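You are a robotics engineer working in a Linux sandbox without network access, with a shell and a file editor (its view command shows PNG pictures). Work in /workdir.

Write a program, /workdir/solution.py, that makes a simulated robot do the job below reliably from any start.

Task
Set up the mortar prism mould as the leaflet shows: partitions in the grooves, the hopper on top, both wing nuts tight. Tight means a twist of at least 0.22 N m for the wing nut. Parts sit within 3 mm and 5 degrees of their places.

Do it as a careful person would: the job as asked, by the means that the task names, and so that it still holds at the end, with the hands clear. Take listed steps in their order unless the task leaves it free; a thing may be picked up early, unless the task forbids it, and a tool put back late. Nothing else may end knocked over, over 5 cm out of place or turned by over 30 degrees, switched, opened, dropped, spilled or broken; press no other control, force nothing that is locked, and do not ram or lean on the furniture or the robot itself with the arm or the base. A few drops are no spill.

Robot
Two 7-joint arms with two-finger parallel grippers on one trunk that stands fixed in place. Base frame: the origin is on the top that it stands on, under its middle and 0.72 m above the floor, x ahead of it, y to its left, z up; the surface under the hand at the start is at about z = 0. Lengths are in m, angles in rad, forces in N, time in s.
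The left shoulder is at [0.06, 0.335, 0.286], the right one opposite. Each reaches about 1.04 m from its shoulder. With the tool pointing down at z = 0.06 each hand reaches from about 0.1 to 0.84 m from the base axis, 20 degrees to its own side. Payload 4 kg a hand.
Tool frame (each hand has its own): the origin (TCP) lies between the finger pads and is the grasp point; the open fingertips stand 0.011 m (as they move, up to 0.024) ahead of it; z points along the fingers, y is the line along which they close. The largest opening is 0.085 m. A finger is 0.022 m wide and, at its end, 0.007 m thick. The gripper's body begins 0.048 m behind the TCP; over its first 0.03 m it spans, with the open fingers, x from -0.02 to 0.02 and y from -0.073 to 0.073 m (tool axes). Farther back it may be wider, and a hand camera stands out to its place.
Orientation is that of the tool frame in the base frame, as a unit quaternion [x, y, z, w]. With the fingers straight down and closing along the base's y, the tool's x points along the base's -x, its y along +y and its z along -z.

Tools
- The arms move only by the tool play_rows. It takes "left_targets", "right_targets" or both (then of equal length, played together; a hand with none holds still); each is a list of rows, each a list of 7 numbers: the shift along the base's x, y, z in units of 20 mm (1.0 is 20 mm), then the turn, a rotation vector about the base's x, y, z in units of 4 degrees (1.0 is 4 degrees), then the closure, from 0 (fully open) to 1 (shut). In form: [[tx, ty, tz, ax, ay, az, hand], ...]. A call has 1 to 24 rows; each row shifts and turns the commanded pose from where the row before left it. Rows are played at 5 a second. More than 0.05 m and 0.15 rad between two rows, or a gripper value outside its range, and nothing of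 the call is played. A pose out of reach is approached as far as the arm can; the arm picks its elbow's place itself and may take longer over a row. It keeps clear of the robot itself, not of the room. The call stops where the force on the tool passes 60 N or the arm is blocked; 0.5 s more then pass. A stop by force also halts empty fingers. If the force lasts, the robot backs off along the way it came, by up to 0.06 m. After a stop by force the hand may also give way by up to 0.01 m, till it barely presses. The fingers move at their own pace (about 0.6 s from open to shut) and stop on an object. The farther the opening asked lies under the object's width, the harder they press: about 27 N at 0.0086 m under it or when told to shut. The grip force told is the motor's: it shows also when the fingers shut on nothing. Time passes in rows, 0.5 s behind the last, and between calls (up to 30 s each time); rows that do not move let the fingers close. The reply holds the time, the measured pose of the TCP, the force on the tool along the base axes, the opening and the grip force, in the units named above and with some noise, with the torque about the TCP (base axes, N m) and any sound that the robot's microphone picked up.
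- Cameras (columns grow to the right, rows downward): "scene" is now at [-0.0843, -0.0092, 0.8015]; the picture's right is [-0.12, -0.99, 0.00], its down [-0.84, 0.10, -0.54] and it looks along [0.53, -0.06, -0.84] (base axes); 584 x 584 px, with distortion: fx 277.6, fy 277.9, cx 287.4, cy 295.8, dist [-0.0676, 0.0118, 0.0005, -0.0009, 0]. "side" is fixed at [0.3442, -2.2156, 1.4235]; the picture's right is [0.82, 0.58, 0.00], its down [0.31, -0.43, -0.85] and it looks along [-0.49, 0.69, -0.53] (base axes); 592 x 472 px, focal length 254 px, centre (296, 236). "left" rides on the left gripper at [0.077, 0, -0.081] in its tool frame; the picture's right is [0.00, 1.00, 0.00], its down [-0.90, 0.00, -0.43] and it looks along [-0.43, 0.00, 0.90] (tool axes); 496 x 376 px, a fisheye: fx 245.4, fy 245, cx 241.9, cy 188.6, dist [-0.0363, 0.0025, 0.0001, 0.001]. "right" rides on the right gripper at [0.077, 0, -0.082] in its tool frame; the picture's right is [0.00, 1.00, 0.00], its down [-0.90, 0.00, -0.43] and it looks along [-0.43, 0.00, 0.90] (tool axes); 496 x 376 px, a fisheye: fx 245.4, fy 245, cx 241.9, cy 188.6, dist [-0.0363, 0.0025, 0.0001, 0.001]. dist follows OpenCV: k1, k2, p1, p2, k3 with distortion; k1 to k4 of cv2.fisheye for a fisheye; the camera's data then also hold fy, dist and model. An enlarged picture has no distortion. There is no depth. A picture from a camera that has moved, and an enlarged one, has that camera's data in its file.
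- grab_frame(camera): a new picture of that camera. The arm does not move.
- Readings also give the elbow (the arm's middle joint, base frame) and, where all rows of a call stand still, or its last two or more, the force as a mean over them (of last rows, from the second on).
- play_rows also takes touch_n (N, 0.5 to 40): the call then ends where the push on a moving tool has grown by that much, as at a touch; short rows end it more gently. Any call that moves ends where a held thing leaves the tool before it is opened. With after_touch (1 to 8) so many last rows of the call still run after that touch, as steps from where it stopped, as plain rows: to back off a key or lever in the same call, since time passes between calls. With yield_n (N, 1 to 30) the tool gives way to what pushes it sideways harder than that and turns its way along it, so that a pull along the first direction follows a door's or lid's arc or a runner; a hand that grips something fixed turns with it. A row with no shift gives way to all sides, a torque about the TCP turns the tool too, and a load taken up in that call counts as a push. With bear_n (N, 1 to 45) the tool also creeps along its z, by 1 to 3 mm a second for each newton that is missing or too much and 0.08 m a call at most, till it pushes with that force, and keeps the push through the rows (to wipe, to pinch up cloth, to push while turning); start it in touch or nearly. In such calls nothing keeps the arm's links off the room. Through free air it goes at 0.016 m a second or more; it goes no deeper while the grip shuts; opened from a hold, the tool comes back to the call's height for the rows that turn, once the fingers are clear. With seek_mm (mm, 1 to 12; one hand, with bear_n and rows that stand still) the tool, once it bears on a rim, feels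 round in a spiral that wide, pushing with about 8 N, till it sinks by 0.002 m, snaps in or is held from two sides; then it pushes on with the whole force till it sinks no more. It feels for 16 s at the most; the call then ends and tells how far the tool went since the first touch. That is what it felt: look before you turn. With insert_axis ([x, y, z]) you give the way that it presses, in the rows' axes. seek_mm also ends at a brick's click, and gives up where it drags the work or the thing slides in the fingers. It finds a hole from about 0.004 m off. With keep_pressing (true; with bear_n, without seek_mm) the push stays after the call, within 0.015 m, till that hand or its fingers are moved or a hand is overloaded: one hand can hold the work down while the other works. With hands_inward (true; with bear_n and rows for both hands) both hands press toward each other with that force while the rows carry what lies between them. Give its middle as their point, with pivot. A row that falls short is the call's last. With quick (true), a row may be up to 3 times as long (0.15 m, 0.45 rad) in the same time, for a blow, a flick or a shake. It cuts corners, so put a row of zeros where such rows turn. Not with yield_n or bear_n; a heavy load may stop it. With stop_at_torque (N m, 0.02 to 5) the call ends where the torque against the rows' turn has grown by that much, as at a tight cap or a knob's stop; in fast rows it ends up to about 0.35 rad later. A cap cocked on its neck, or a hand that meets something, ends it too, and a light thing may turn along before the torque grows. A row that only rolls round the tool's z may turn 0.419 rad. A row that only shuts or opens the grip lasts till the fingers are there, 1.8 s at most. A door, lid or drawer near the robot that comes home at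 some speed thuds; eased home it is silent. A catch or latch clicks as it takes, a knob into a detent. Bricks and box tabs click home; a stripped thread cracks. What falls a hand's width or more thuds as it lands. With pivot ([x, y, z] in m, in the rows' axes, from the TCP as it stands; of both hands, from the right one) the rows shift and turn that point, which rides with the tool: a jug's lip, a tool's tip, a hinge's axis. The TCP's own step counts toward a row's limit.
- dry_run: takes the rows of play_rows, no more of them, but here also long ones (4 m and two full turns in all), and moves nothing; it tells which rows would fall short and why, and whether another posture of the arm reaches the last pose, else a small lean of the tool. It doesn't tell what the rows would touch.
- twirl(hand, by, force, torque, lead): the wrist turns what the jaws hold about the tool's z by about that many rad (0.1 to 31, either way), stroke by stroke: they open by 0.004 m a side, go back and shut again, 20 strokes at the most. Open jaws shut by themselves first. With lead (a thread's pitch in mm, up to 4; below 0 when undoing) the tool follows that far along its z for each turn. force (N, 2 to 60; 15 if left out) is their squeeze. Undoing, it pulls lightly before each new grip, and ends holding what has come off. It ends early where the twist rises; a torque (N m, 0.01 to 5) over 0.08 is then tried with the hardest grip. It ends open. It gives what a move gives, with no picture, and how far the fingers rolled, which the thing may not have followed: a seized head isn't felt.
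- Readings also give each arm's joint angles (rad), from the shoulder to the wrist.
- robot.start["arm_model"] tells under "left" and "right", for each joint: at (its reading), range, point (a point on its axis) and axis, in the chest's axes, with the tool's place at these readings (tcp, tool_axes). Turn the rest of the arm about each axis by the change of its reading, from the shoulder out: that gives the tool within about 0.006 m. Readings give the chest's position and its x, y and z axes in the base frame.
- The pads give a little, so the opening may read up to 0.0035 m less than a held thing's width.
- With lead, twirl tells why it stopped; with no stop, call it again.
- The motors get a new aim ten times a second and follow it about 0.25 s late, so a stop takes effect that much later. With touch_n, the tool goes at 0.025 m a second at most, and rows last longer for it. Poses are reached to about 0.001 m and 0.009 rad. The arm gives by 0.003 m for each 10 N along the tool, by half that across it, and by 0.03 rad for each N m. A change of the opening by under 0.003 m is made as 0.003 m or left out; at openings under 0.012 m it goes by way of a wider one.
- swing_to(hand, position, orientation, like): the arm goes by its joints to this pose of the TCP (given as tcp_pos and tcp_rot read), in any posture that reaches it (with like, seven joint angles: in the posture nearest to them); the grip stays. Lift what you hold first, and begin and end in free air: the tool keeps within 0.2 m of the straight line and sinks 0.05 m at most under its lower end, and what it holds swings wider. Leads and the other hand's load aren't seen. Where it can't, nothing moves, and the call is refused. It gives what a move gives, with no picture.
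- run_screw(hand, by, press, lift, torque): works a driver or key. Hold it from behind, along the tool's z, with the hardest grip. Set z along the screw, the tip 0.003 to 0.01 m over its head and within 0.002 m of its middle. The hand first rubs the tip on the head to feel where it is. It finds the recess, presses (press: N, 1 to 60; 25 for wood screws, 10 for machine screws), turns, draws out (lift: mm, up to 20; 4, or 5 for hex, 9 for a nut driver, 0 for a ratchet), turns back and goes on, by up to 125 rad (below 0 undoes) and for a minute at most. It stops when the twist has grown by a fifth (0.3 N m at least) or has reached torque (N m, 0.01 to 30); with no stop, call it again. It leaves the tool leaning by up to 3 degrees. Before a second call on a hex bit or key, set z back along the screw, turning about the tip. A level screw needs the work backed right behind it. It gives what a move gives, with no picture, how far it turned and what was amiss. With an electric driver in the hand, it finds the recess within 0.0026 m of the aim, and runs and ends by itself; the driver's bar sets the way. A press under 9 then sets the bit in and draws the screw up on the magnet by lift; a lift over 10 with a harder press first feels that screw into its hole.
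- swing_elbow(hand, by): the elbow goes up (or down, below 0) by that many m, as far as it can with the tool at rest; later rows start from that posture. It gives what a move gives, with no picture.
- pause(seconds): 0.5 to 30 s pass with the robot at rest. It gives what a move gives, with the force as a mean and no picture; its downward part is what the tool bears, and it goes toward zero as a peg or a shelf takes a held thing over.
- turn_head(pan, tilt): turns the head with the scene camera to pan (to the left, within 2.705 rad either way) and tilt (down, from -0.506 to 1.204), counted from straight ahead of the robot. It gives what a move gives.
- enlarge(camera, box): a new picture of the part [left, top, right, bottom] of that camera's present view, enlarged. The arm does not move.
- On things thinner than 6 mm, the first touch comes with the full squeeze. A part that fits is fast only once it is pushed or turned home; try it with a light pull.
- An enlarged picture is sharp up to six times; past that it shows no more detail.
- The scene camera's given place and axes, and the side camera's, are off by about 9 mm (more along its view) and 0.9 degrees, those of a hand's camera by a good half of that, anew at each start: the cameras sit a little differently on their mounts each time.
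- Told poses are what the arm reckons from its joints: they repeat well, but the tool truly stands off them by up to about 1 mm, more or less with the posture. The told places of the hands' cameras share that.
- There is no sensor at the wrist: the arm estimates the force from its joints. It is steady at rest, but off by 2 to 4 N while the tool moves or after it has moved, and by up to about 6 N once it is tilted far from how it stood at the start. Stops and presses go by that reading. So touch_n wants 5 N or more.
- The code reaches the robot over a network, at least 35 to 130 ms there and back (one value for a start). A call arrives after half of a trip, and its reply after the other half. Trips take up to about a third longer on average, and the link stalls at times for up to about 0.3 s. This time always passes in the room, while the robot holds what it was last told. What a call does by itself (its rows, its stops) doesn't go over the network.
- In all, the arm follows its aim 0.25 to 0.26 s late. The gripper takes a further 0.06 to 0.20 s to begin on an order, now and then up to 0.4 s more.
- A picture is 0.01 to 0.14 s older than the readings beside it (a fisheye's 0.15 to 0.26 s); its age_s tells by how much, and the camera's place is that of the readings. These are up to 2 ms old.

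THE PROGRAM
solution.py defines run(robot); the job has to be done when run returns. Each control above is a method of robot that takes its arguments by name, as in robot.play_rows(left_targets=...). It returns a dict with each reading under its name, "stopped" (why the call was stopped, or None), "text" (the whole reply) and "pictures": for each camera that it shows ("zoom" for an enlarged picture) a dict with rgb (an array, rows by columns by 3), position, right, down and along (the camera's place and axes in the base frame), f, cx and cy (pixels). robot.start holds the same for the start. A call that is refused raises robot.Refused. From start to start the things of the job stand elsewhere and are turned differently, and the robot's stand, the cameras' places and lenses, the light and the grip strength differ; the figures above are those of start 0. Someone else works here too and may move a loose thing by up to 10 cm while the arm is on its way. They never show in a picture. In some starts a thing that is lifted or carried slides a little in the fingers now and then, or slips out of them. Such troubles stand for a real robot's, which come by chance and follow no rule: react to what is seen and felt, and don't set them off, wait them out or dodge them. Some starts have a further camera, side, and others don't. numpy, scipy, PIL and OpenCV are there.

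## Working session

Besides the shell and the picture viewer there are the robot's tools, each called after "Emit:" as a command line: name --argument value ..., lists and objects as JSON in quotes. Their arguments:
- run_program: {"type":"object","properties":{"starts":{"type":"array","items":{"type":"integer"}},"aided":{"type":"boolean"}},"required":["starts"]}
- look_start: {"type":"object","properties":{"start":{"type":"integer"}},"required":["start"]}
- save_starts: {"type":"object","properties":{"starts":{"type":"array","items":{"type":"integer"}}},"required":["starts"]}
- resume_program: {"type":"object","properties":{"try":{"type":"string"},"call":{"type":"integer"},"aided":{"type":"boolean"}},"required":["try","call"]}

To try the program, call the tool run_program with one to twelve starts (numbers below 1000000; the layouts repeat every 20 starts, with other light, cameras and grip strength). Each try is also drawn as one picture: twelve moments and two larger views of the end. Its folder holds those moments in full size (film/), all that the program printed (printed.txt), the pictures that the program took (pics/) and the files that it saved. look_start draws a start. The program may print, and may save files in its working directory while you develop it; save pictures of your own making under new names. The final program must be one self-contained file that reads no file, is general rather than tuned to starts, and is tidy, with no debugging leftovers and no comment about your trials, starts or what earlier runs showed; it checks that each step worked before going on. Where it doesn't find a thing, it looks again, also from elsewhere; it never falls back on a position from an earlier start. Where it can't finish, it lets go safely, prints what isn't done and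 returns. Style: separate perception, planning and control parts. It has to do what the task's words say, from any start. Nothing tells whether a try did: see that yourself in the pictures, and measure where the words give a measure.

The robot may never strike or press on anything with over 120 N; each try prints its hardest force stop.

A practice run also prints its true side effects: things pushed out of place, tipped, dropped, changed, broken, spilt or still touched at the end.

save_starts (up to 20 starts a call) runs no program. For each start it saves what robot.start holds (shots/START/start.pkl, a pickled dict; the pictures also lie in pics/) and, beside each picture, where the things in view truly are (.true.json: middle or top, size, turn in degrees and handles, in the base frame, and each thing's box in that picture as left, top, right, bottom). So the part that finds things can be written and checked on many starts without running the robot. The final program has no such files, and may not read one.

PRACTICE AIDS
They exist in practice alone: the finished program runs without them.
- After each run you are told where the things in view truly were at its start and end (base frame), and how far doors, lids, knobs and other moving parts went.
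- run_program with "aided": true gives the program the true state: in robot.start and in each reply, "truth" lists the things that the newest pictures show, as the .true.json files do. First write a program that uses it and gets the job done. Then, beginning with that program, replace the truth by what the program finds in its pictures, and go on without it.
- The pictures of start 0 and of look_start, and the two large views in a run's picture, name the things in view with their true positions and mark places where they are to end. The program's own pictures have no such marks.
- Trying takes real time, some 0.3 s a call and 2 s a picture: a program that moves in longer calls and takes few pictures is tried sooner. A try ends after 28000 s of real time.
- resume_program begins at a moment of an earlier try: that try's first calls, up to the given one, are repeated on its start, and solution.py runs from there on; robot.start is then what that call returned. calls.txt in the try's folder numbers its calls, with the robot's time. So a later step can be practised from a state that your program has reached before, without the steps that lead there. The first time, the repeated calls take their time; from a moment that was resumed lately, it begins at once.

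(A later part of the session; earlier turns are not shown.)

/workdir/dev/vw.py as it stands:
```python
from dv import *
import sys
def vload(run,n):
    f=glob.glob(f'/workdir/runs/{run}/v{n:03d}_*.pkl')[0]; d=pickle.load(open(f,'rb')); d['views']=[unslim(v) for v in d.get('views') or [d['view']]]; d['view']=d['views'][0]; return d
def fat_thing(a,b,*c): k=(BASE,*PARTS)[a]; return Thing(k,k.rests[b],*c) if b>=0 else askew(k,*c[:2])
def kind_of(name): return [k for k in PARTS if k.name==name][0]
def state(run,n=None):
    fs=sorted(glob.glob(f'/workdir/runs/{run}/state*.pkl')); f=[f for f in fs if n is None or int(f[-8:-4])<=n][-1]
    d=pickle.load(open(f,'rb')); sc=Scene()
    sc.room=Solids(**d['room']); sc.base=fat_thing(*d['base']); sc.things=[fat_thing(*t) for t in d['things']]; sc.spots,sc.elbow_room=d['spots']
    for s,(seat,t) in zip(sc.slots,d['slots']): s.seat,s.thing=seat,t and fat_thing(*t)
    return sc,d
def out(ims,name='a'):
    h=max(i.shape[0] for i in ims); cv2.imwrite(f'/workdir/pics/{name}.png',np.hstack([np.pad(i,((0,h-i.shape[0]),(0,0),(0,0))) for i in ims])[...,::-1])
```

Emit:
run_program --starts '[412,413,414,415,416,417,418,419,420,421,422,423]'

```text
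start 412: the program ran to its end; ended at 1174 s after 721 calls; force stops 0; side effects: none; picture: runs/070_start412/film.png
truly, at the start (base frame, m): partition plate middle [0.338, 0.418, 0.025], turned 0.0 degrees; partition plate middle [0.332, 0.495, 0.02], turned -163.0 degrees; partition plate middle [0.446, 0.358, 0.02], turned -87.0 degrees; partition plate middle [0.338, 0.286, 0.025], turned 0.0 degrees; grooved end plate middle [0.338, 0.242, 0.025], turned -90.0 degrees; grooved end plate middle [0.338, 0.198, 0.025], turned -90.0 degrees; filling hopper middle [0.308, -0.31, 0.014], turned 2.0 degrees; clamp sleeve middle [0.488, 0.353, 0.013], turned 130.0 degrees; clamp sleeve middle [0.47, -0.034, 0.013], turned 93.0 degrees; wing nut middle [0.491, -0.247, 0.009], turned 81.0 degrees; wing nut middle [0.5, 0.132, 0.009], turned 141.0 degrees; leaflet middle [0.647, 0.058, 0.133], turned -90.0 degrees
truly, at the end (base frame, m): partition plate middle [0.258, 0.008, 0.032], turned -90.0 degrees; partition plate middle [0.409, 0.008, 0.032], turned 90.0 degrees; partition plate middle [0.359, 0.008, 0.032], turned -90.0 degrees; partition plate middle [0.309, 0.007, 0.032], turned -90.0 degrees; grooved end plate middle [0.334, 0.095, 0.032], turned 90.0 degrees; grooved end plate middle [0.333, -0.079, 0.032], turned -90.0 degrees; filling hopper middle [0.334, 0.009, 0.066], turned 90.0 degrees; clamp sleeve middle [0.334, 0.135, 0.071], turned 100.0 degrees; clamp sleeve middle [0.333, -0.12, 0.071], turned 93.0 degrees; wing nut middle [0.333, -0.12, 0.096], turned 51.0 degrees; wing nut middle [0.333, 0.136, 0.097], turned -135.0 degrees; steel roller middle [0.295, -0.455, 0.021], turned -90.0 degrees; steel roller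 middle [0.295, -0.517, 0.021], turned -90.0 degrees; steel roller middle [0.451, -0.455, 0.021], turned -90.0 degrees; steel roller middle [0.451, -0.517, 0.021], turned -90.0 degrees; steel roller middle [0.295, -0.579, 0.021], turned -90.0 degrees
The mould is set up and both wing nuts are tight.

start 413: the program ran to its end; ended at 1192 s after 746 calls; force stops 0; side effects: none; picture: runs/070_start413/film.png
truly, at the start (base frame, m): partition plate middle [0.338, 0.318, 0.025], turned 0.0 degrees; partition plate middle [0.418, 0.357, 0.02], turned 171.0 degrees; partition plate middle [0.338, 0.23, 0.025], turned 0.0 degrees; partition plate middle [0.338, 0.186, 0.025], turned 0.0 degrees; grooved end plate middle [0.481, 0.206, 0.02], turned -166.0 degrees; grooved end plate middle [0.338, 0.098, 0.025], turned -90.0 degrees; filling hopper middle [0.426, -0.358, 0.014], turned -3.0 degrees; clamp sleeve middle [0.487, -0.169, 0.013], turned 112.0 degrees; clamp sleeve middle [0.458, -0.243, 0.013], turned 45.0 degrees; wing nut middle [0.459, -0.049, 0.009], turned -174.0 degrees; wing nut middle [0.457, -0.103, 0.009], turned -84.0 degrees; leaflet middle [0.642, -0.01, 0.133], turned -88.0 degrees; steel roller middle [0.451, -0.555, 0.021], turned -90.0 degrees
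truly, at the end (base frame, m): partition plate middle [0.407, -0.093, 0.032], turned -90.0 degrees; partition plate middle [0.358, -0.093, 0.032], turned 90.0 degrees; partition plate middle [0.258, -0.094, 0.032], turned -90.0 degrees; partition plate middle [0.308, -0.093, 0.032], turned -90.0 degrees; grooved end plate middle [0.333, -0.005, 0.032], turned 90.0 degrees; grooved end plate middle [0.332, -0.179, 0.032], turned -90.0 degrees; filling hopper middle [0.334, -0.092, 0.066], turned 90.0 degrees; clamp sleeve middle [0.334, 0.036, 0.071], turned 141.0 degrees; clamp sleeve middle [0.333, -0.22, 0.071], turned 45.0 degrees; wing nut middle [0.333, 0.036, 0.097], turned -12.0 degrees; wing nut middle [0.333, -0.22, 0.096], turned 155.0 degrees; steel roller middle [0.295, -0.555, 0.021], turned -90.0 degrees; steel roller middle [0.295, -0.617, 0.021], turned -90.0 degrees; steel roller middle [0.451, -0.555, 0.021], turned -90.0 degrees; steel roller middle [0.451, -0.617, 0.021], turned -90.0 degrees; steel roller middle [0.295, -0.679, 0.021], turned -90.0 degrees
Setback: the left arm was stopped: stopped in row 9 (left hand): the arm was blocked (upper arm on something outside); the commanded pose is now the measured one.
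Setback: the wing nut is not where it was seen.
The mould is set up and both wing nuts are tight.

start 414: the program ran to its end; ended at 1840 s after 1036 calls; force stops 0; side effects: none; picture: runs/070_start414/film.png
truly, at the start (base frame, m): partition plate middle [0.17, 0.35, 0.02], turned 81.0 degrees; partition plate middle [0.441, 0.496, 0.02], turned 13.0 degrees; partition plate middle [0.338, 0.33, 0.025], turned 0.0 degrees; partition plate middle [0.337, 0.285, 0.025], turned 0.0 degrees; grooved end plate middle [0.338, 0.242, 0.025], turned -90.0 degrees; grooved end plate middle [0.338, 0.198, 0.025], turned -90.0 degrees; filling hopper middle [0.318, -0.323, 0.014], turned 170.0 degrees; clamp sleeve middle [0.564, 0.381, 0.013], turned 4.0 degrees; clamp sleeve middle [0.488, -0.012, 0.013], turned -177.0 degrees; wing nut middle [0.502, 0.288, 0.009], turned 166.0 degrees; wing nut middle [0.465, 0.087, 0.009], turned -165.0 degrees; leaflet middle [0.642, 0.05, 0.133], turned -90.0 degrees
truly, at the end (base frame, m): partition plate middle [0.358, 0.008, 0.032], turned 90.0 degrees; partition plate middle [0.409, 0.008, 0.032], turned 90.0 degrees; partition plate middle [0.258, 0.008, 0.032], turned -90.0 degrees; partition plate middle [0.308, 0.008, 0.032], turned 90.0 degrees; grooved end plate middle [0.334, 0.094, 0.032], turned 90.0 degrees; grooved end plate middle [0.333, -0.079, 0.032], turned -90.0 degrees; filling hopper middle [0.333, 0.008, 0.066], turned -90.0 degrees; clamp sleeve middle [0.334, 0.135, 0.071], turned -26.0 degrees; clamp sleeve middle [0.334, -0.12, 0.071], turned -172.0 degrees; wing nut middle [0.333, -0.12, 0.096], turned 63.0 degrees; wing nut middle [0.333, 0.136, 0.097],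 turned -136.0 degrees; steel roller middle [0.295, -0.455, 0.021], turned -90.0 degrees; steel roller middle [0.295, -0.517, 0.021], turned -90.0 degrees; steel roller middle [0.451, -0.455, 0.021], turned -90.0 degrees; steel roller middle [0.451, -0.517, 0.021], turned -90.0 degrees; steel roller middle [0.295, -0.579, 0.021], turned -90.0 degrees
Setback: the base plate does not show clearly.
Setback: the partition slipped out of the jaws.
Setback: the partition does not go in.
Setback: the jaws do not close on the wing nut as planned.
The mould is set up and both wing nuts are tight.

start 415: the program ran to its end; ended at 1198 s after 736 calls; force stops 0; side effects: none; picture: runs/070_start415/film.png
truly, at the start (base frame, m): partition plate middle [0.468, 0.382, 0.02], turned -19.0 degrees; partition plate middle [0.338, 0.274, 0.025], turned 0.0 degrees; partition plate middle [0.29, 0.318, 0.025], turned -175.0 degrees; partition plate middle [0.266, 0.062, 0.02], turned 4.0 degrees; grooved end plate middle [0.472, 0.14, 0.02], turned 174.0 degrees; grooved end plate middle [0.338, 0.098, 0.025], turned -90.0 degrees; filling hopper middle [0.305, -0.388, 0.014], turned 13.0 degrees; clamp sleeve middle [0.477, -0.001, 0.013], turned -91.0 degrees; clamp sleeve middle [0.476, -0.137, 0.013], turned 14.0 degrees; wing nut middle [0.52, 0.198, 0.009], turned -76.0 degrees; wing nut middle [0.455, -0.195, 0.009], turned -120.0 degrees; leaflet middle [0.651, -0.026, 0.133], turned -90.0 degrees
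truly, at the end (base frame, m): partition plate middle [0.408, -0.092, 0.032], turned -90.0 degrees; partition plate middle [0.258, -0.092, 0.032], turned -90.0 degrees; partition plate middle [0.358, -0.091, 0.032], turned 90.0 degrees; partition plate middle [0.308, -0.093, 0.032], turned -90.0 degrees; grooved end plate middle [0.333, -0.005, 0.032], turned 90.0 degrees; grooved end plate middle [0.333, -0.179, 0.032], turned -90.0 degrees; filling hopper middle [0.334, -0.092, 0.066], turned 90.0 degrees; clamp sleeve middle [0.333, -0.22, 0.071], turned -91.0 degrees; clamp sleeve middle [0.333, 0.037, 0.071], turned 43.0 degrees; wing nut middle [0.333, 0.036, 0.096], turned 160.0 degrees; wing nut middle [0.333, -0.22, 0.097], turned -90.0 degrees; steel roller middle [0.295, -0.555, 0.021], turned -90.0 degrees; steel roller middle [0.295, -0.617, 0.021], turned -90.0 degrees; steel roller middle [0.451, -0.555, 0.021], turned -90.0 degrees; steel roller middle [0.451, -0.617, 0.021], turned -90.0 degrees; steel roller middle [0.295, -0.679, 0.021], turned -90.0 degrees
Setback: the right arm does not get to the end plate.
Setback: the left arm does not get to the end plate.
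The mould is set up and both wing nuts are tight.

start 416: the program ran to its end; ended at 1267 s after 780 calls; force stops 0; side effects: none; picture: runs/070_start416/film.png
truly, at the start (base frame, m): partition plate middle [0.448, 0.221, 0.02], turned 86.0 degrees; partition plate middle [0.338, 0.274, 0.025], turned 0.0 degrees; partition plate middle [0.338, 0.23, 0.025], turned 0.0 degrees; partition plate middle [0.338, 0.186, 0.025], turned 0.0 degrees; grooved end plate middle [0.297, 0.396, 0.02], turned -67.0 degrees; grooved end plate middle [0.338, 0.098, 0.025], turned -90.0 degrees; filling hopper middle [0.277, -0.342, 0.014], turned -4.0 degrees; clamp sleeve middle [0.508, 0.132, 0.013], turned -16.0 degrees; clamp sleeve middle [0.464, -0.066, 0.013], turned -103.0 degrees; wing nut middle [0.516, 0.028, 0.009], turned 78.0 degrees; wing nut middle [0.455, -0.13, 0.009], turned 67.0 degrees; leaflet middle [0.647, -0.042, 0.133], turned -90.0 degrees
truly, at the end (base frame, m): partition plate middle [0.409, -0.09, 0.032], turned 90.0 degrees; partition plate middle [0.259, -0.092, 0.032], turned -90.0 degrees; partition plate middle [0.308, -0.092, 0.032], turned -90.0 degrees; partition plate middle [0.359, -0.092, 0.032], turned -90.0 degrees; grooved end plate middle [0.334, -0.005, 0.032], turned 91.0 degrees; grooved end plate middle [0.334, -0.179, 0.032], turned -90.0 degrees; filling hopper middle [0.333, -0.091, 0.066], turned 90.0 degrees; clamp sleeve middle [0.333, 0.037, 0.071], turned -44.0 degrees; clamp sleeve middle [0.333, -0.22, 0.071], turned -104.0 degrees; wing nut middle [0.333, 0.036, 0.096], turned -24.0 degrees; wing nut middle [0.333, -0.22, 0.097], turned -90.0 degrees; steel roller middle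 [0.295, -0.555, 0.021], turned -90.0 degrees; steel roller middle [0.295, -0.617, 0.021], turned -90.0 degrees; steel roller middle [0.451, -0.555, 0.021], turned -90.0 degrees; steel roller middle [0.451, -0.617, 0.021], turned -90.0 degrees; steel roller middle [0.295, -0.679, 0.021], turned -90.0 degrees
Setback: the sleeve is not where it was seen.
The mould is set up and both wing nuts are tight.

start 417: the program ran to its end; ended at 1172 s after 695 calls; force stops 0; side effects: none; picture: runs/070_start417/film.png
truly, at the start (base frame, m): partition plate middle [0.51, 0.283, 0.02], turned 101.0 degrees; partition plate middle [0.338, 0.324, 0.025], turned 0.0 degrees; partition plate middle [0.418, 0.428, 0.02], turned -30.0 degrees; partition plate middle [0.3, 0.261, 0.025], turned -179.0 degrees; grooved end plate middle [0.338, 0.192, 0.025], turned -90.0 degrees; grooved end plate middle [0.338, 0.148, 0.025], turned -90.0 degrees; filling hopper middle [0.35, -0.35, 0.014], turned -171.0 degrees; clamp sleeve middle [0.508, 0.167, 0.013], turned -65.0 degrees; clamp sleeve middle [0.489, -0.011, 0.013], turned -70.0 degrees; wing nut middle [0.455, 0.071, 0.009], turned 21.0 degrees; wing nut middle [0.459, -0.101, 0.009], turned -28.0 degrees; leaflet middle [0.647, 0.047, 0.133], turned -91.0 degrees
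truly, at the end (base frame, m): partition plate middle [0.358, -0.043, 0.032], turned 90.0 degrees; partition plate middle [0.258, -0.044, 0.032], turned -90.0 degrees; partition plate middle [0.408, -0.041, 0.032], turned -90.0 degrees; partition plate middle [0.308, -0.044, 0.032], turned 90.0 degrees; grooved end plate middle [0.333, 0.045, 0.032], turned 91.0 degrees; grooved end plate middle [0.333, -0.13, 0.032], turned -90.0 degrees; filling hopper middle [0.333, -0.041, 0.066], turned -90.0 degrees; clamp sleeve middle [0.333, 0.085, 0.071], turned -66.0 degrees; clamp sleeve middle [0.333, -0.17, 0.071], turned -70.0 degrees; wing nut middle [0.333, 0.086, 0.096], turned 144.0 degrees; wing nut middle [0.333, -0.17, 0.097], turned -45.0 degrees; steel roller middle [0.295, -0.505, 0.021], turned -90.0 degrees; steel roller middle [0.295, -0.567, 0.021], turned -90.0 degrees; steel roller middle [0.451, -0.505, 0.021], turned -90.0 degrees; steel roller middle [0.451, -0.567, 0.021], turned -90.0 degrees; steel roller middle [0.295, -0.629, 0.021], turned -90.0 degrees
The mould is set up and both wing nuts are tight.

start 418: the program ran to its end; ended at 1323 s after 791 calls; force stops 0; side effects: none; picture: runs/070_start418/film.png
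truly, at the start (base frame, m): partition plate middle [0.337, 0.567, 0.005], turned 1.0 degrees; partition plate middle [0.333, 0.496, 0.025], turned -2.0 degrees; partition plate middle [0.341, 0.407, 0.025], turned -1.0 degrees; partition plate middle [0.152, 0.495, 0.02], turned 165.0 degrees; grooved end plate middle [0.338, 0.342, 0.025], turned -90.0 degrees; grooved end plate middle [0.338, 0.298, 0.025], turned -90.0 degrees; filling hopper middle [0.274, -0.172, 0.014], turned 5.0 degrees; clamp sleeve middle [0.435, -0.05, 0.013], turned -130.0 degrees; clamp sleeve middle [0.492, 0.179, 0.013], turned -175.0 degrees; wing nut middle [0.479, 0.267, 0.009], turned 145.0 degrees; wing nut middle [0.501, 0.051, 0.009], turned -32.0 degrees; leaflet middle [0.647, 0.158, 0.133], turned -90.0 degrees
truly, at the end (base frame, m): partition plate middle [0.359, 0.108, 0.032], turned 90.0 degrees; partition plate middle [0.309, 0.107, 0.032], turned -90.0 degrees; partition plate middle [0.258, 0.107, 0.032], turned -90.0 degrees; partition plate middle [0.409, 0.108, 0.032], turned 90.0 degrees; grooved end plate middle [0.334, 0.195, 0.032], turned 90.0 degrees; grooved end plate middle [0.333, 0.021, 0.032], turned -90.0 degrees; filling hopper middle [0.333, 0.108, 0.066], turned 90.0 degrees; clamp sleeve middle [0.333, -0.021, 0.071], turned -130.0 degrees; clamp sleeve middle [0.334, 0.235, 0.071], turned -175.0 degrees; wing nut middle [0.333, -0.02, 0.096], turned 78.0 degrees; wing nut middle [0.333, 0.236, 0.096], turned -10.0 degrees; steel roller middle [0.295, -0.355, 0.021], turned -90.0 degrees; steel roller middle [0.295, -0.417, 0.021], turned -90.0 degrees; steel roller middle [0.451, -0.355, 0.021], turned -90.0 degrees; steel roller middle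 [0.451, -0.417, 0.021], turned -90.0 degrees; steel roller middle [0.295, -0.479, 0.021], turned -90.0 degrees
The mould is set up and both wing nuts are tight.

start 419: the program ran to its end; ended at 1579 s after 940 calls; force stops 0; side effects: none; picture: runs/070_start419/film.png
truly, at the start (base frame, m): partition plate middle [0.164, 0.559, 0.02], turned -165.0 degrees; partition plate middle [0.338, 0.474, 0.025], turned 0.0 degrees; partition plate middle [0.338, 0.43, 0.025], turned 0.0 degrees; partition plate middle [0.338, 0.386, 0.025], turned 0.0 degrees; grooved end plate middle [0.463, 0.46, 0.02], turned 0.0 degrees; grooved end plate middle [0.338, 0.298, 0.025], turned -90.0 degrees; filling hopper middle [0.377, -0.183, 0.014], turned 12.0 degrees; clamp sleeve middle [0.475, 0.204, 0.013], turned 167.0 degrees; clamp sleeve middle [0.478, 0.309, 0.013], turned 133.0 degrees; wing nut middle [0.498, -0.037, 0.009], turned -135.0 degrees; wing nut middle [0.496, 0.048, 0.013], turned -27.0 degrees; leaflet middle [0.651, 0.118, 0.133], turned -89.0 degrees
truly, at the end (base frame, m): partition plate middle [0.358, 0.108, 0.032], turned 90.0 degrees; partition plate middle [0.308, 0.108, 0.032], turned -90.0 degrees; partition plate middle [0.258, 0.107, 0.032], turned -90.0 degrees; partition plate middle [0.409, 0.108, 0.032], turned -90.0 degrees; grooved end plate middle [0.334, 0.195, 0.032], turned 90.0 degrees; grooved end plate middle [0.334, 0.021, 0.032], turned -90.0 degrees; filling hopper middle [0.333, 0.109, 0.066], turned 90.0 degrees; clamp sleeve middle [0.333, -0.021, 0.071], turned 137.0 degrees; clamp sleeve middle [0.333, 0.235, 0.071], turned 104.0 degrees; wing nut middle [0.333, -0.02, 0.096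], turned -69.0 degrees; wing nut middle [0.333, 0.236, 0.096], turned -22.0 degrees; steel roller middle [0.295, -0.355, 0.021], turned -90.0 degrees; steel roller middle [0.295, -0.417, 0.021], turned -90.0 degrees; steel roller middle [0.451, -0.355, 0.021], turned -90.0 degrees; steel roller middle [0.451, -0.417, 0.021], turned -90.0 degrees; steel roller middle [0.295, -0.479, 0.021], turned -90.0 degrees
Setback: the partition slipped out of the jaws.
Setback: the partition does not sit right.
Setback: the wing nut slipped out of the jaws.
Setback: the wing nut slipped out of the jaws.
The mould is set up and both wing nuts are tight.

start 420: the program ran to its end; ended at 1726 s after 787 calls; force stops 0; side effects: none; picture: runs/070_start420/film.png
truly, at the start (base frame, m): partition plate middle [0.338, 0.318, 0.025], turned 0.0 degrees; partition plate middle [0.421, 0.373, 0.02], turned -10.0 degrees; partition plate middle [0.338, 0.23, 0.025], turned 0.0 degrees; partition plate middle [0.338, 0.186, 0.025], turned 0.0 degrees; grooved end plate middle [0.404, 0.274, 0.026], turned 91.0 degrees; grooved end plate middle [0.338, 0.098, 0.025], turned -90.0 degrees; filling hopper middle [0.473, -0.386, 0.014], turned -14.0 degrees; clamp sleeve middle [0.455, -0.232, 0.013], turned 68.0 degrees; clamp sleeve middle [0.456, -0.111, 0.013], turned 67.0 degrees; wing nut middle [0.477, -0.035, 0.009], turned 162.0 degrees; wing nut middle [0.502, -0.119, 0.009], turned 96.0 degrees; leaflet middle [0.64, -0.04, 0.133], turned -87.0 degrees
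truly, at the end (base frame, m): partition plate middle [0.259, -0.092, 0.032], turned -90.0 degrees; partition plate middle [0.409, -0.092, 0.032], turned -90.0 degrees; partition plate middle [0.309, -0.093, 0.032], turned -90.0 degrees; partition plate middle [0.359, -0.093, 0.032], turned -90.0 degrees; grooved end plate middle [0.334, -0.005, 0.032], turned 91.0 degrees; grooved end plate middle [0.334, -0.179, 0.032], turned -90.0 degrees; filling hopper middle [0.332, -0.091, 0.066], turned 90.0 degrees; clamp sleeve middle [0.332, -0.219, 0.071], turned 68.0 degrees; clamp sleeve middle [0.333, 0.036, 0.071], turned 98.0 degrees; wing nut middle [0.333, -0.22, 0.097], turned -90.0 degrees; wing nut middle [0.333, 0.036, 0.096], turned 23.0 degrees; steel roller middle [0.295, -0.555, 0.021], turned -90.0 degrees; steel roller middle [0.295, -0.617, 0.021], turned -90.0 degrees; steel roller middle [0.451, -0.555, 0.021], turned -90.0 degrees; steel roller middle [0.451, -0.617, 0.021], turned -90.0 degrees; steel roller middle [0.295, -0.679, 0.021], turned -90.0 degrees
The mould is set up and both wing nuts are tight.

start 421: the program ran to its end; ended at 1445 s after 867 calls; force stops 0; side effects: none; picture: runs/070_start421/film.png
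truly, at the start (base frame, m): partition plate middle [0.288, 0.318, 0.025], turned 0.0 degrees; partition plate middle [0.221, 0.254, 0.025], turned -14.0 degrees; partition plate middle [0.223, 0.391, 0.02], turned -163.0 degrees; partition plate middle [0.419, 0.209, 0.023], turned -16.0 degrees; grooved end plate middle [0.288, 0.142, 0.025], turned -90.0 degrees; grooved end plate middle [0.288, 0.098, 0.025], turned -90.0 degrees; filling hopper middle [0.356, -0.428, 0.014], turned 176.0 degrees; clamp sleeve middle [0.41, 0.149, 0.013], turned 68.0 degrees; clamp sleeve middle [0.456, 0.129, 0.013], turned -154.0 degrees; wing nut middle [0.432, 0.003, 0.009], turned 96.0 degrees; wing nut middle [0.439, -0.069, 0.009], turned -108.0 degrees; leaflet middle [0.597, -0.042, 0.133], turned -90.0 degrees
truly, at the end (base frame, m): partition plate middle [0.258, -0.092, 0.032], turned -90.0 degrees; partition plate middle [0.309, -0.092, 0.032], turned 90.0 degrees; partition plate middle [0.359, -0.092, 0.032], turned 90.0 degrees; partition plate middle [0.208, -0.091, 0.032], turned -90.0 degrees; grooved end plate middle [0.284, -0.005, 0.032], turned 90.0 degrees; grooved end plate middle [0.284, -0.179, 0.032], turned -90.0 degrees; filling hopper middle [0.283, -0.092, 0.066], turned -90.0 degrees; clamp sleeve middle [0.284, -0.22, 0.071], turned 39.0 degrees; clamp sleeve middle [0.284, 0.036, 0.071], turned 175.0 degrees; wing nut middle [0.283, -0.22, 0.096], turned 85.0 degrees; wing nut middle [0.283, 0.036, 0.097], turned -135.0 degrees; steel roller middle [0.245, -0.555, 0.021], turned -90.0 degrees; steel roller middle [0.245, -0.617, 0.021], turned -90.0 degrees; steel roller middle [0.401, -0.555, 0.021], turned -90.0 degrees; steel roller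 middle [0.401, -0.617, 0.021], turned -90.0 degrees; steel roller middle [0.245, -0.679, 0.021], turned -90.0 degrees
Setback: the partition does not sit right.
Setback: the partition does not sit right.
The mould is set up and both wing nuts are tight.

start 422: the program ran to its end; ended at 1299 s after 807 calls; force stops 0; side effects: none; picture: runs/070_start422/film.png
truly, at the start (base frame, m): partition plate middle [0.389, 0.392, 0.02], turned 168.0 degrees; partition plate middle [0.518, 0.228, 0.02], turned -91.0 degrees; partition plate middle [0.338, 0.23, 0.025], turned 0.0 degrees; partition plate middle [0.338, 0.186, 0.025], turned 0.0 degrees; grooved end plate middle [0.338, 0.142, 0.025], turned -90.0 degrees; grooved end plate middle [0.338, 0.098, 0.025], turned -90.0 degrees; filling hopper middle [0.352, -0.32, 0.014], turned -3.0 degrees; clamp sleeve middle [0.446, -0.208, 0.013], turned 89.0 degrees; clamp sleeve middle [0.45, -0.09, 0.013], turned 137.0 degrees; wing nut middle [0.462, 0.064, 0.009], turned -98.0 degrees; wing nut middle [0.452, -0.025, 0.009], turned -73.0 degrees; leaflet middle [0.644, -0.101, 0.133], turned -89.0 degrees
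truly, at the end (base frame, m): partition plate middle [0.409, -0.094, 0.032], turned 90.0 degrees; partition plate middle [0.359, -0.094, 0.032], turned -90.0 degrees; partition plate middle [0.258, -0.093, 0.032], turned -90.0 degrees; partition plate middle [0.309, -0.093, 0.032], turned -90.0 degrees; grooved end plate middle [0.334, -0.18, 0.032], turned -90.0 degrees; grooved end plate middle [0.334, -0.005, 0.032], turned 90.0 degrees; filling hopper middle [0.334, -0.092, 0.066], turned 90.0 degrees; clamp sleeve middle [0.334, 0.037, 0.071], turned 119.0 degrees; clamp sleeve middle [0.333, -0.22, 0.071], turned 136.0 degrees; wing nut middle [0.333, -0.22, 0.096], turned 8.0 degrees; wing nut middle [0.333, 0.036, 0.097], turned 135.0 degrees; steel roller middle [0.295, -0.555, 0.021], turned -90.0 degrees; steel roller middle [0.295, -0.617, 0.021], turned -90.0 degrees; steel roller middle [0.451, -0.555, 0.021], turned -90.0 degrees; steel roller middle [0.451, -0.617, 0.021], turned -90.0 degrees; steel roller middle [0.295, -0.679, 0.021], turned -90.0 degrees
Setback: the end plate slipped out of the jaws.
The mould is set up and both wing nuts are tight.

start 423: the program ran to its end; ended at 1318 s after 742 calls; force stops 0; side effects: none; picture: runs/070_start423/film.png
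truly, at the start (base frame, m): partition plate middle [0.267, 0.381, 0.02], turned -149.0 degrees; partition plate middle [0.288, 0.274, 0.025], turned 0.0 degrees; partition plate middle [0.442, 0.299, 0.02], turned 101.0 degrees; partition plate middle [0.288, 0.186, 0.025], turned 0.0 degrees; grooved end plate middle [0.242, 0.065, 0.02], turned -93.0 degrees; grooved end plate middle [0.288, 0.098, 0.025], turned -90.0 degrees; filling hopper middle [0.427, -0.37, 0.014], turned 179.0 degrees; clamp sleeve middle [0.461, -0.089, 0.013], turned -61.0 degrees; clamp sleeve middle [0.443, 0.146, 0.013], turned -80.0 degrees; wing nut middle [0.429, 0.016, 0.009], turned -10.0 degrees; wing nut middle [0.398, -0.177, 0.009], turned 79.0 degrees; leaflet middle [0.597, -0.042, 0.133], turned -90.0 degrees
truly, at the end (base frame, m): partition plate middle [0.358, -0.091, 0.032], turned -90.0 degrees; partition plate middle [0.258, -0.091, 0.032], turned -90.0 degrees; partition plate middle [0.308, -0.093, 0.032], turned 90.0 degrees; partition plate middle [0.208, -0.093, 0.032], turned -90.0 degrees; grooved end plate middle [0.283, -0.005, 0.032], turned 90.0 degrees; grooved end plate middle [0.283, -0.179, 0.032], turned -90.0 degrees; filling hopper middle [0.284, -0.092, 0.066], turned -90.0 degrees; clamp sleeve middle [0.284, -0.22, 0.071], turned -61.0 degrees; clamp sleeve middle [0.284, 0.035, 0.071], turned -109.0 degrees; wing nut middle [0.283, -0.22, 0.096], turned 64.0 degrees; wing nut middle [0.283, 0.036, 0.097], turned -136.0 degrees; steel roller middle [0.245, -0.555, 0.021], turned -90.0 degrees; steel roller middle [0.245, -0.617, 0.021], turned -90.0 degrees; steel roller middle [0.401, -0.555, 0.021], turned -90.0 degrees; steel roller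 middle [0.401, -0.617, 0.021], turned -90.0 degrees; steel roller middle [0.245, -0.679, 0.021], turned -90.0 degrees
The mould is set up and both wing nuts are tight.
```

View /workdir/runs/070_start413/film.png

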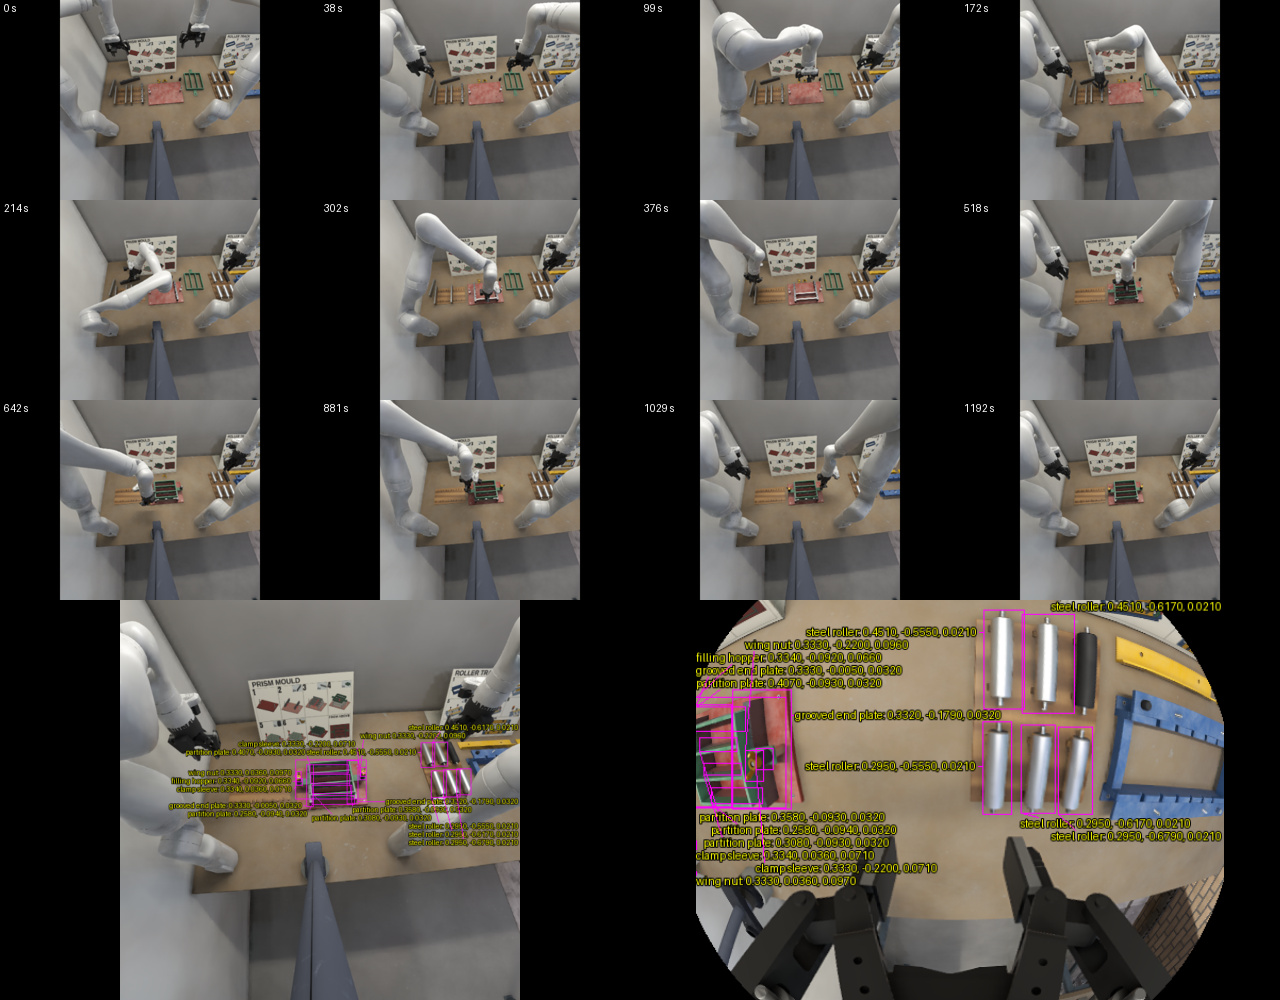

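```bash
cd /workdir/runs/070_start413; cp /workdir/solution.py /workdir/dev/final_070.py; cp -r /workdir/dev/src /workdir/dev/src_070; grep -v "play_rows$\|enlarge$\|grab_frame$" calls.txt | head -40; ls pics | head -30; head -60 calls.txt | tr '\n' ';'; cd /workdir/dev; cat hooks.py | head -80; cat lim.py; grep -l "something outside" ../runs/*/printed.txt ../runs/*/log.txt 2>/dev/null
```

```text
5 13.9 s swing_to
44 66.0 s swing_to
51 113.2 s swing_to
69 133.1 s swing_to
122 223.5 s swing_to
123 225.2 s swing_to
124 228.5 s swing_to
125 230.0 s swing_to
144 253.7 s swing_to
221 372.8 s swing_to
299 492.0 s swing_to
401 616.7 s swing_to
402 618.6 s swing_to
403 621.5 s swing_to
415 639.4 s swing_to
437 673.3 s swing_to
548 832.5 s swing_to
558 848.9 s swing_elbow
563 861.4 s swing_elbow
568 874.0 s swing_elbow
573 886.9 s swing_elbow
578 898.5 s swing_elbow
584 913.1 s swing_elbow
590 925.8 s swing_elbow
595 938.8 s swing_elbow
606 960.0 s swing_to
686 1106.0 s swing_to
688 1115.2 s swing_to
699 1135.4 s swing_elbow
727 1167.7 s swing_to
000_left.json
000_left.png
000_right.json
000_right.png
000_scene.json
000_scene.png
000_side.json
000_side.png
010_right.json
010_right.png
014_right.json
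014_right.png
017_right.json
017_right.png
021_zoom.json
021_zoom.png
025_zoom.json
025_zoom.png
030_zoom.json
030_zoom.png
033_right.json
033_right.png
034_zoom.json
034_zoom.png
038_right.json
038_right.png
042_right.json
042_right.png
048_left.json
048_left.png
1 2.9 s play_rows;2 5.2 s play_rows;3 6.8 s play_rows;4 7.6 s play_rows;5 13.9 s swing_to;6 16.3 s play_rows;7 17.1 s play_rows;8 17.1 s grab_frame;9 19.3 s play_rows;10 20.1 s play_rows;11 20.1 s grab_frame;12 21.8 s play_rows;13 22.5 s play_rows;14 22.6 s grab_frame;15 23.8 s play_rows;16 24.5 s play_rows;17 24.6 s enlarge;18 27.0 s play_rows;19 28.3 s play_rows;20 29.1 s play_rows;21 29.1 s enlarge;22 31.5 s play_rows;23 32.9 s play_rows;24 33.7 s play_rows;25 33.7 s enlarge;26 35.2 s play_rows;27 36.0 s play_rows;28 36.0 s grab_frame;29 36.1 s enlarge;30 38.4 s play_rows;31 39.9 s play_rows;32 40.0 s grab_frame;33 42.3 s play_rows;34 43.8 s play_rows;35 43.9 s grab_frame;36 48.3 s play_rows;37 50.7 s play_rows;38 51.4 s play_rows;39 52.2 s play_rows;40 52.2 s grab_frame;41 54.2 s play_rows;42 54.9 s play_rows;43 55.0 s grab_frame;44 66.0 s swing_to;45 66.8 s play_rows;46 66.8 s grab_frame;47 68.0 s play_rows;48 68.8 s play_rows;49 68.8 s enlarge;50 98.9 s play_rows;51 113.2 s swing_to;52 113.9 s play_rows;53 114.7 s play_rows;54 114.8 s enlarge;55 117.2 s play_rows;56 118.5 s play_rows;57 119.3 s play_rows;58 119.3 s enlarge;59 121.0 s play_rows;60 121.7 s play_rows;

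import pickle, time, traceback
STRICT=False; LIMIT=1900
np.set_printoptions(precision=4,suppress=True,linewidth=200)
def six(T): return np.r_[T[:3,3]*1000,Rotation.from_matrix(T[:3,:3]).as_rotvec()/DEG].round(1)
LOG=open('log.txt','w'); NOW={'t':0,'n':0,'p':0}
def say(*a): print('%4d p%d %.0fs'%(NOW['n'],NOW['p'],NOW['t']),*a,file=LOG,flush=True)
def truth(link,name,near=None):
    if 'truth' in link.robot.start:
        t=[x for x in link.call('grab_frame',camera='scene')['truth'] if name in x['name']]
        if near is not None: t=sorted(t,key=lambda x:np.linalg.norm(x['centre']-near[:3,3]))[:1]
        say('     truth',[(x['centre'],x['yaw'],x.get('tilt')) for x in t],'' if near is None else near[:3,3])
_call=Link.call
def call(self,name,**k):
    NOW['n']+=1
    if NOW['t']>LIMIT: raise RuntimeError('time')
    r=_call(self,name,**k); NOW['t']=r.get('time_s',NOW['t']); NOW['p']+=name in('grab_frame','enlarge')
    NOW.setdefault('truth',{}).update({(NOW['p'],i):x for i,x in enumerate(r.get('truth') or [])} if name=='grab_frame' else {})
    extra=[l[:130] for l in r.get('text','').split('\n') if l and not l.startswith(('left','right','chest','head','time_s','picture')) and 'as much as was asked' not in l and not l.startswith(('hardest press','stops so far'))]
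    if extra and name not in('grab_frame','enlarge'): say('  !',name,*extra)
    return r
Link.call=call
def slim(v): return dict(rgb=v.rgb,told=v.told,f=v.f,centre=v.centre,model=v.model,dist=v.dist,blinds=(v.blinds.poses,v.blinds.halves,v.blinds.rounds),arms=(v.arms.centres,v.arms.radii),error=v.mount.error,mount=id(v.mount),tint=v.mount.bench_colour)
def slim_thing(t): return ((BASE,*PARTS).index(t.kind),*((t.kind.rests.index(t.rest),t.frame) if t.rest in t.kind.rests else (-1,t.pose)),t.score,t.ground)
def fat_thing(a,b,*c): k=(BASE,*PARTS)[a]; return Thing(k,k.rests[b],*c) if b>=0 else askew(k,*c[:2])
def keep(name,views,**k): pickle.dump(dict(views=[slim(v) for v in views],**k),open('v%03d_%s.pkl'%(NOW['p'],name),'wb'))
def wrap_fn(owner,name,after):
    f=owner[name] if isinstance(owner,dict) else getattr(owner,name)
    def g(*a,**k):
        r=f(*a,**k); after(r,*a); return r
    owner.__setitem__(name,g) if isinstance(owner,dict) else setattr(owner,name,g)
def th(t): return t and '%s %s (%.4f %.4f %.4f) %.0f s%.2f'%(t.kind.name,t.rest.name,*t.place,yaw_of(t.frame)/DEG,t.score)
def desc(p):
    if not p: return 'NONE'
    if not p.grip: return 'SHOVE %s %s lean%.0f c%.1f'%(p.arm.side,((p.place.tool-p.pick.tool)[:2,3]*1e3).round(),tilt_of(p.pick.tool@DOWN)/DEG,p.cost)
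    g=p.grip; return ('PINCH%.0f '%(g.width*1e3))*isinstance(g,Pinch)+'%s %s pitch%.0f roll%.0f bite%.0f open%.0f c%.1f'%(p.arm.side,'-> '+th(p.result) if p.result else 'slot' if p.place else 'edges',np.arcsin(g.contact[0,2])/DEG,np.arcsin(p.pick.tool[2,1])/DEG,g.bite*1e3,p.pick.opening*1e3,p.cost)
wrap_fn(Arm,'swing',lambda r,a,T,q: say('  swing',a.side,a.pose[:3,3],a.joints.round(1)))
PRED={}; TRAILS=open('trails.pkl','wb')
def predicted(router,arm,route=None):
    if route is not None: PRED['q']=None if route.swings else router.trace(arm.joints[None],route.before)[0][0,-1]
    elif PRED['q'] is not None:
        e=arm.kinematics.forward(np.array([PRED['q'],arm.joints]))[1][:,3]
        if np.linalg.norm(e[0]-e[1])>0.03: say('   elbow off',e[1]-e[0],PRED['q'].round(2),arm.joints.round(2))
_rows=Arm.rows_to
def rows_to(self,poses):
    pickle.dump((self.side,self.joints,self.pose,np.array(poses)),TRAILS); TRAILS.flush(); return _rows(self,poses)
Arm.rows_to=rows_to
wrap_fn(Cell,'calibrate',lambda r,c,a: say('cal',six(a.base_frame),round(c.scene.base.score,2),six(a.mount.error)))
def _parts(r,views,base,fixed,wanted,mishaps,unmoved):
    say('survey','; '.join(th(t) for t in r)); pickle.dump(dict(truth=NOW.get('truth'),views=[slim(v) for v in views],base=base.frame,fixed=fixed.__dict__,mishaps=mishaps,unmoved=[slim_thing(t) for t in unmoved],wanted=[wanted[k] for k in PARTS]),open('survey%03d.pkl'%NOW['p'],'wb'))
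wrap_fn(globals(),'find_parts',_parts)
def _rec(r,view,thing,others,*a): say(' see',th(r),'was',six(inverse(thing.frame)@r.frame) if r else th(thing)); keep('see',view,thing=slim_thing(thing),others=others.__dict__)
wrap_fn(globals(),'recognise',_rec)
def _held(r,view,kind,guess,tool,others,*a): say('  held',six(inverse(guess)@r.pose),round(r.support,2),r.count); keep('held',view,kind=kind.name,guess=guess,tool=tool,others=others.__dict__)
wrap_fn(globals(),'fit_held',_held)
def _off(r,view,kind,guess,others): say('  offered',six(inverse(guess)@r.pose),round(r.support,2),r.count); keep('offer',[view],kind=kind.name,guess=guess,others=others.__dict__)
wrap_fn(globals(),'fit_offered',_off)
wrap_fn(globals(),'fit_mould',lambda r,view,scene,guess,o: say('  mould',six(inverse(guess)@r),'FAILED'*(r is guess)))
wrap_fn(Fitter,'line_up',lambda r,*a: say('PLAN',desc(r)))
wrap_fn(Fitter,'close_on',lambda r,f,a,*p: say('  grasp w=%.4f'%a.opening,a.reading('grasp_force')))
wrap_fn(Arm,'set_opening',lambda r,a,o: TRACE and say('  open',o,a.opening))
TRACE=False
wrap_fn(Fitter,'lower_into',lambda r,f,arm,slot,goal,o: say('  lowered',six(inverse(r)@arm.part),arm.force))
def self_link(arm): return arm.link
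wrap_fn(globals(),'find_seated',lambda r,views,scene,frame,slot,g: keep('seated%d'%scene.slots.index(slot),views,frame=frame,guesses=g))
_misfit=misfit
def misfit(kind,part,seat):
    r=_misfit(kind,part,seat); say('  misfit',kind.name,(part[:3,3]-seat[:3,3])*1e3,'%.1f'%(r[1]/DEG)); return r
def checkpoint(f):
    sc=f.scene
    pickle.dump(dict(room=sc.room.__dict__,base=slim_thing(sc.base),things=[slim_thing(t) for t in sc.things],slots=[(s.seat,s.thing and slim_thing(s.thing)) for s in sc.slots],spots=(sc.spots,sc.elbow_room),arms=[(a.mount.error,a.base_frame,a.parked_body.__dict__) for a in f.arms],n=NOW['n']),open('state%04d.pkl'%NOW['n'],'wb'))
def restore(f,path):
    d=pickle.load(open(path,'rb')); sc=f.scene
    sc.room=Solids(**d['room']); sc.base=fat_thing(*d['base']); sc.things=[fat_thing(*t) for t in d['things']]; sc.spots,sc.elbow_room=d['spots']; NOW['n']=d['n']
    for s,(seat,t) in zip(sc.slots,d['slots']): s.seat,s.thing=seat,t and fat_thing(*t)
    for a,(e,b,pb) in zip(f.arms,d['arms']): a.mount.error,a.base_frame,a.parked_body=e,b,Spheres(**pb)
_go=Cell.go
def go(self,arm,goals,then=()):
    try: _go(self,arm,goals,then)
LIMIT=2600
../runs/003_start0/printed.txt
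../runs/004_start0/printed.txt
../runs/055_start102/printed.txt
../runs/055_start106/printed.txt
../runs/070_start413/printed.txt
../runs/039_start12/log.txt
../runs/055_start102/log.txt
../runs/055_start106/log.txt
../runs/062_start149/log.txt
../runs/062_start151/log.txt
```

Emit:
save_starts --starts '[413,414,415]'

```text
shots/413: start.pkl, pics/000_scene.true.json, pics/000_right.true.json, pics/000_left.true.json, pics/000_side.true.json
shots/414: start.pkl, pics/000_scene.true.json, pics/000_right.true.json, pics/000_left.true.json
shots/415: start.pkl, pics/000_scene.true.json, pics/000_right.true.json, pics/000_left.true.json
```

```bash
cd /workdir/dev; sed -n 80,140p hooks.py; for f in ../runs/062_start149/log.txt ../runs/062_start151/log.txt ../runs/055_start102/log.txt; do grep -B3 -A1 "something outside" $f | cut -c1-220; done; cat t16.py | head -30; cd ../runs/070_start413; ls pics | grep png | tr '\n' ' ' | cut -c1-900
```

```text
    try: _go(self,arm,goals,then)
    except Setback:
        pickle.dump(dict(side=arm.side,q=arm.joints,pose=arm.pose,goals=goals,then=then,solids=(BENCH+self.scene.obstacles()).__dict__,other=arm.other.body().__dict__,hand=arm.hand().__dict__),open('go%04d.pkl'%NOW['n'],'wb')); raise
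Cell.go=go
_move=Job.move
def move(self,*a): checkpoint(self.fitter); say('----'); _move(self,*a)
Job.move=move
_run=run
def run(robot):
    try:
        for c in ('left','right','scene'):
            if c not in robot.start.setdefault('pictures',{}): robot.start['pictures'][c]=robot.grab_frame(camera=c)['pictures'][c]
        _run(robot); say('END')
    except Exception: say(traceback.format_exc())
1120 p190 1793s    twist 143.8 0.0061 0.3 0.01
1121 p190 1794s    twist 145.3 0.0061 0.35 0.01
1122 p190 1796s stroke 13 9 [332.9721 -20.5608 111.4052] 180 0.0097 [-14.6   6.8  -0.6] [0.68, 0.0, 0.07]
1124 p190 1802s   ! play_rows stopped in row 12 (right hand): the arm was blocked (hand on something outside); the commanded pose is now the measured one
1127 p190 1810s stroke 14 9 [332.9721 -20.5608 111.4052] 180 0.0 [ 0.7 -0.9  0.2] [0.12, 0.24, -0.02]
 306 p49 1079s    lowered end [ 184.8  428.    59.2 -175.8   -0.7   37.7] [-3.2  0.4  0.8]
 311 p50 1085s  see end plate upright (0.1668 0.4564 0.0220) -6 s0.64 was [-81.3  28.5  -9.   -0.2   0.   -6.7]
 311 p50 1085s    slid -81.3 [ 79.8  -0.7 -17.7   0.2  -0.1   0.1]
 312 p50 1090s   ! play_rows the left upper arm leant on something, up to 51 N stopped in row 12 (left hand): the arm was blocked (upper arm on something outside); the commanded pose is now the measured one
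 314 p51 1091s  see end plate upright (0.1237 0.4487 0.0243) -5 s0.60 was [-43.1  21.1  -6.7   0.2  -0.   -5.5]
 314 p51 1091s    slid -43.1 [ 61.6   3.1 -15.1  -0.4  -1.8   1. ]
 315 p51 1094s   ! play_rows the left upper arm leant on something, up to 39 N stopped in row 1 (left hand): the arm was blocked (upper arm on something outside); the commanded pose is now the measured one
 316 p51 1095s   ! play_rows the left upper arm leant on something, up to 9 N
 317 p52 1095s  see partition upright (0.0437 0.4644 0.0272) 9 s0.59 was [-79.9  37.4  -3.8  -0.7  -0.    8.7]
 317 p52 1095s    slid -79.9 [138.7   2.1 -32.8   0.1  -1.8   1.4]
 318 p52 1097s   ! play_rows the left upper arm leant on something, up to 39 N stopped in row 1 (left hand): the arm was blocked (upper arm on something outside); the commanded pose is now the measured one
 319 p52 1098s   ! play_rows the left upper arm leant on something, up to 16 N
 192 p54 368s   swing left [0.3326 0.3067 0.2797] [ 0.5 -0.1  0.4  2.   0.   1.2 -0.1]
 223 p62 412s   ease [ 1.2 -0.2  1.6  1.9  0.2  1.2  0.2]
 224 p62 415s   swing right [ 0.3322 -0.4738  0.2798] [ 0.9  0.2  1.7  1.9 -0.3  1.2  0.9]
 248 p69 451s   ! play_rows the left upper arm leant on something, up to 70 N hardest press of base, trunk or arm so far: 69 N stops so far: 1 stopped in row 6 (left hand): the arm was blocked (upper arm on something out
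 248 p69 451s SETBACK Setback('the left arm was stopped: stopped in row 6 (left hand): the arm was blocked (upper arm on something outside); the commanded pose is now the measured one')
 248 p69 451s   ease [ 1.3 -0.1  1.   2.   0.1  1.2 -0.3]
--
 407 p113 788s   ! play_rows hardest press of base, trunk or arm so far: 69 N stops so far: 1
 410 p115 790s   ! play_rows hardest press of base, trunk or arm so far: 69 N stops so far: 1
 411 p115 791s   ! play_rows hardest press of base, trunk or arm so far: 69 N stops so far: 1
 413 p116 793s   ! play_rows the left upper arm leant on something, up to 27 N hardest press of base, trunk or arm so far: 69 N stops so far: 2 stopped in row 5 (left hand): the arm was blocked (upper arm on something ou
 413 p116 793s SETBACK Setback('the left arm was stopped: stopped in row 5 (left hand): the arm was blocked (upper arm on something outside); the commanded pose is now the measured one')
 413 p116 793s   ease [ 1.5 -0.1  1.2  2.   0.1  1.2 -0.4]
from vw import *
def sload(run,n=None):
    fs=sorted(glob.glob(f'/workdir/runs/{run}/survey*.pkl')); f=fs[0] if n is None else [f for f in fs if int(f[-7:-4])<=n][-1]
    d=pickle.load(open(f,'rb')); d['views']=[unslim(v) for v in d['views']]; d['base']=Thing(BASE,BASE.rests[0],d['base']); d['fixed']=Solids(**d['fixed']); d['wanted']=dict(zip(PARTS,d['wanted'])); return d
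def masks(v):
    c=v.colours; im=np.zeros_like(v.rgb)
    for m,col in ((c.bench,(120,90,50)),(c.steel,(90,90,220)),(c.pale,(220,220,255)),(c.red,(255,0,0)),(c.green,(0,200,0)),(c.gold,(255,220,0)),(c.black,(40,0,60))): im[m]=col
    im[~v.clear]//=3; return im
def sheet(vs,k=.6,name='a'):
    rows=[np.hstack([cv2.resize(f(v),None,fx=k,fy=k,interpolation=cv2.INTER_AREA) for v in vs]) for f in (lambda v:v.rgb,masks)]
    return np.vstack(rows)
from t2 import FakeLink
from t7 import desc
def cell_at(run,n=None):
    sc,d=state(run,n); s=int(run.split('start')[1]); import os
    st=start(s if os.path.exists(f'/workdir/shots/{s}') else s%20); L=FakeLink(st); arms=[Arm(L,h) for h in('left','right')]; arms[0].other,arms[1].other=arms[1],arms[0]
    for a,(e,b,pb) in zip(arms,d['arms']): a.mount.error,a.base_frame,a.parked_body=e,b,Spheres(**pb)
    return sc,arms
def th(t): return t and '%s %s (%.3f %.3f %.3f) %.0f'%(t.kind.name,t.rest.name,*t.place,yaw_of(t.frame)/DEG)
000_left.png 000_right.png 000_scene.png 000_side.png 010_right.png 014_right.png 017_right.png 021_zoom.png 025_zoom.png 030_zoom.png 033_right.png 034_zoom.png 038_right.png 042_right.png 048_left.png 051_left.png 055_left.png 058_zoom.png 065_zoom.png 070_zoom.png 073_left.png 074_zoom.png 077_left.png 081_left.png 089_zoom.png 093_zoom.png 106_zoom.png 110_zoom.png 117_zoom.png 129_zoom.png 132_zoom.png 150_zoom.png 153_zoom.png 161_zoom.png 171_zoom.png 174_zoom.png 187_zoom.png 188_zoom.png 191_zoom.png 192_zoom.png 206_zoom.png 212_zoom.png 216_zoom.png 229_zoom.png 230_zoom.png 233_zoom.png 234_zoom.png 247_zoom.png 255_zoom.png 258_zoom.png 270_zoom.png 271_zoom.png 275_zoom.png 276_zoom.png 289_zoom.png 295_zoom.png 298_zoom.png 311_zoom.png 312_zoom.png 315_zoom.png 316_zoom.png 329_zoom.png 338_zoom.png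 350_zoom.png 353_zoom.png 361_zoom.png 366_zoom.png 377_zoom.png 380_zoom
```

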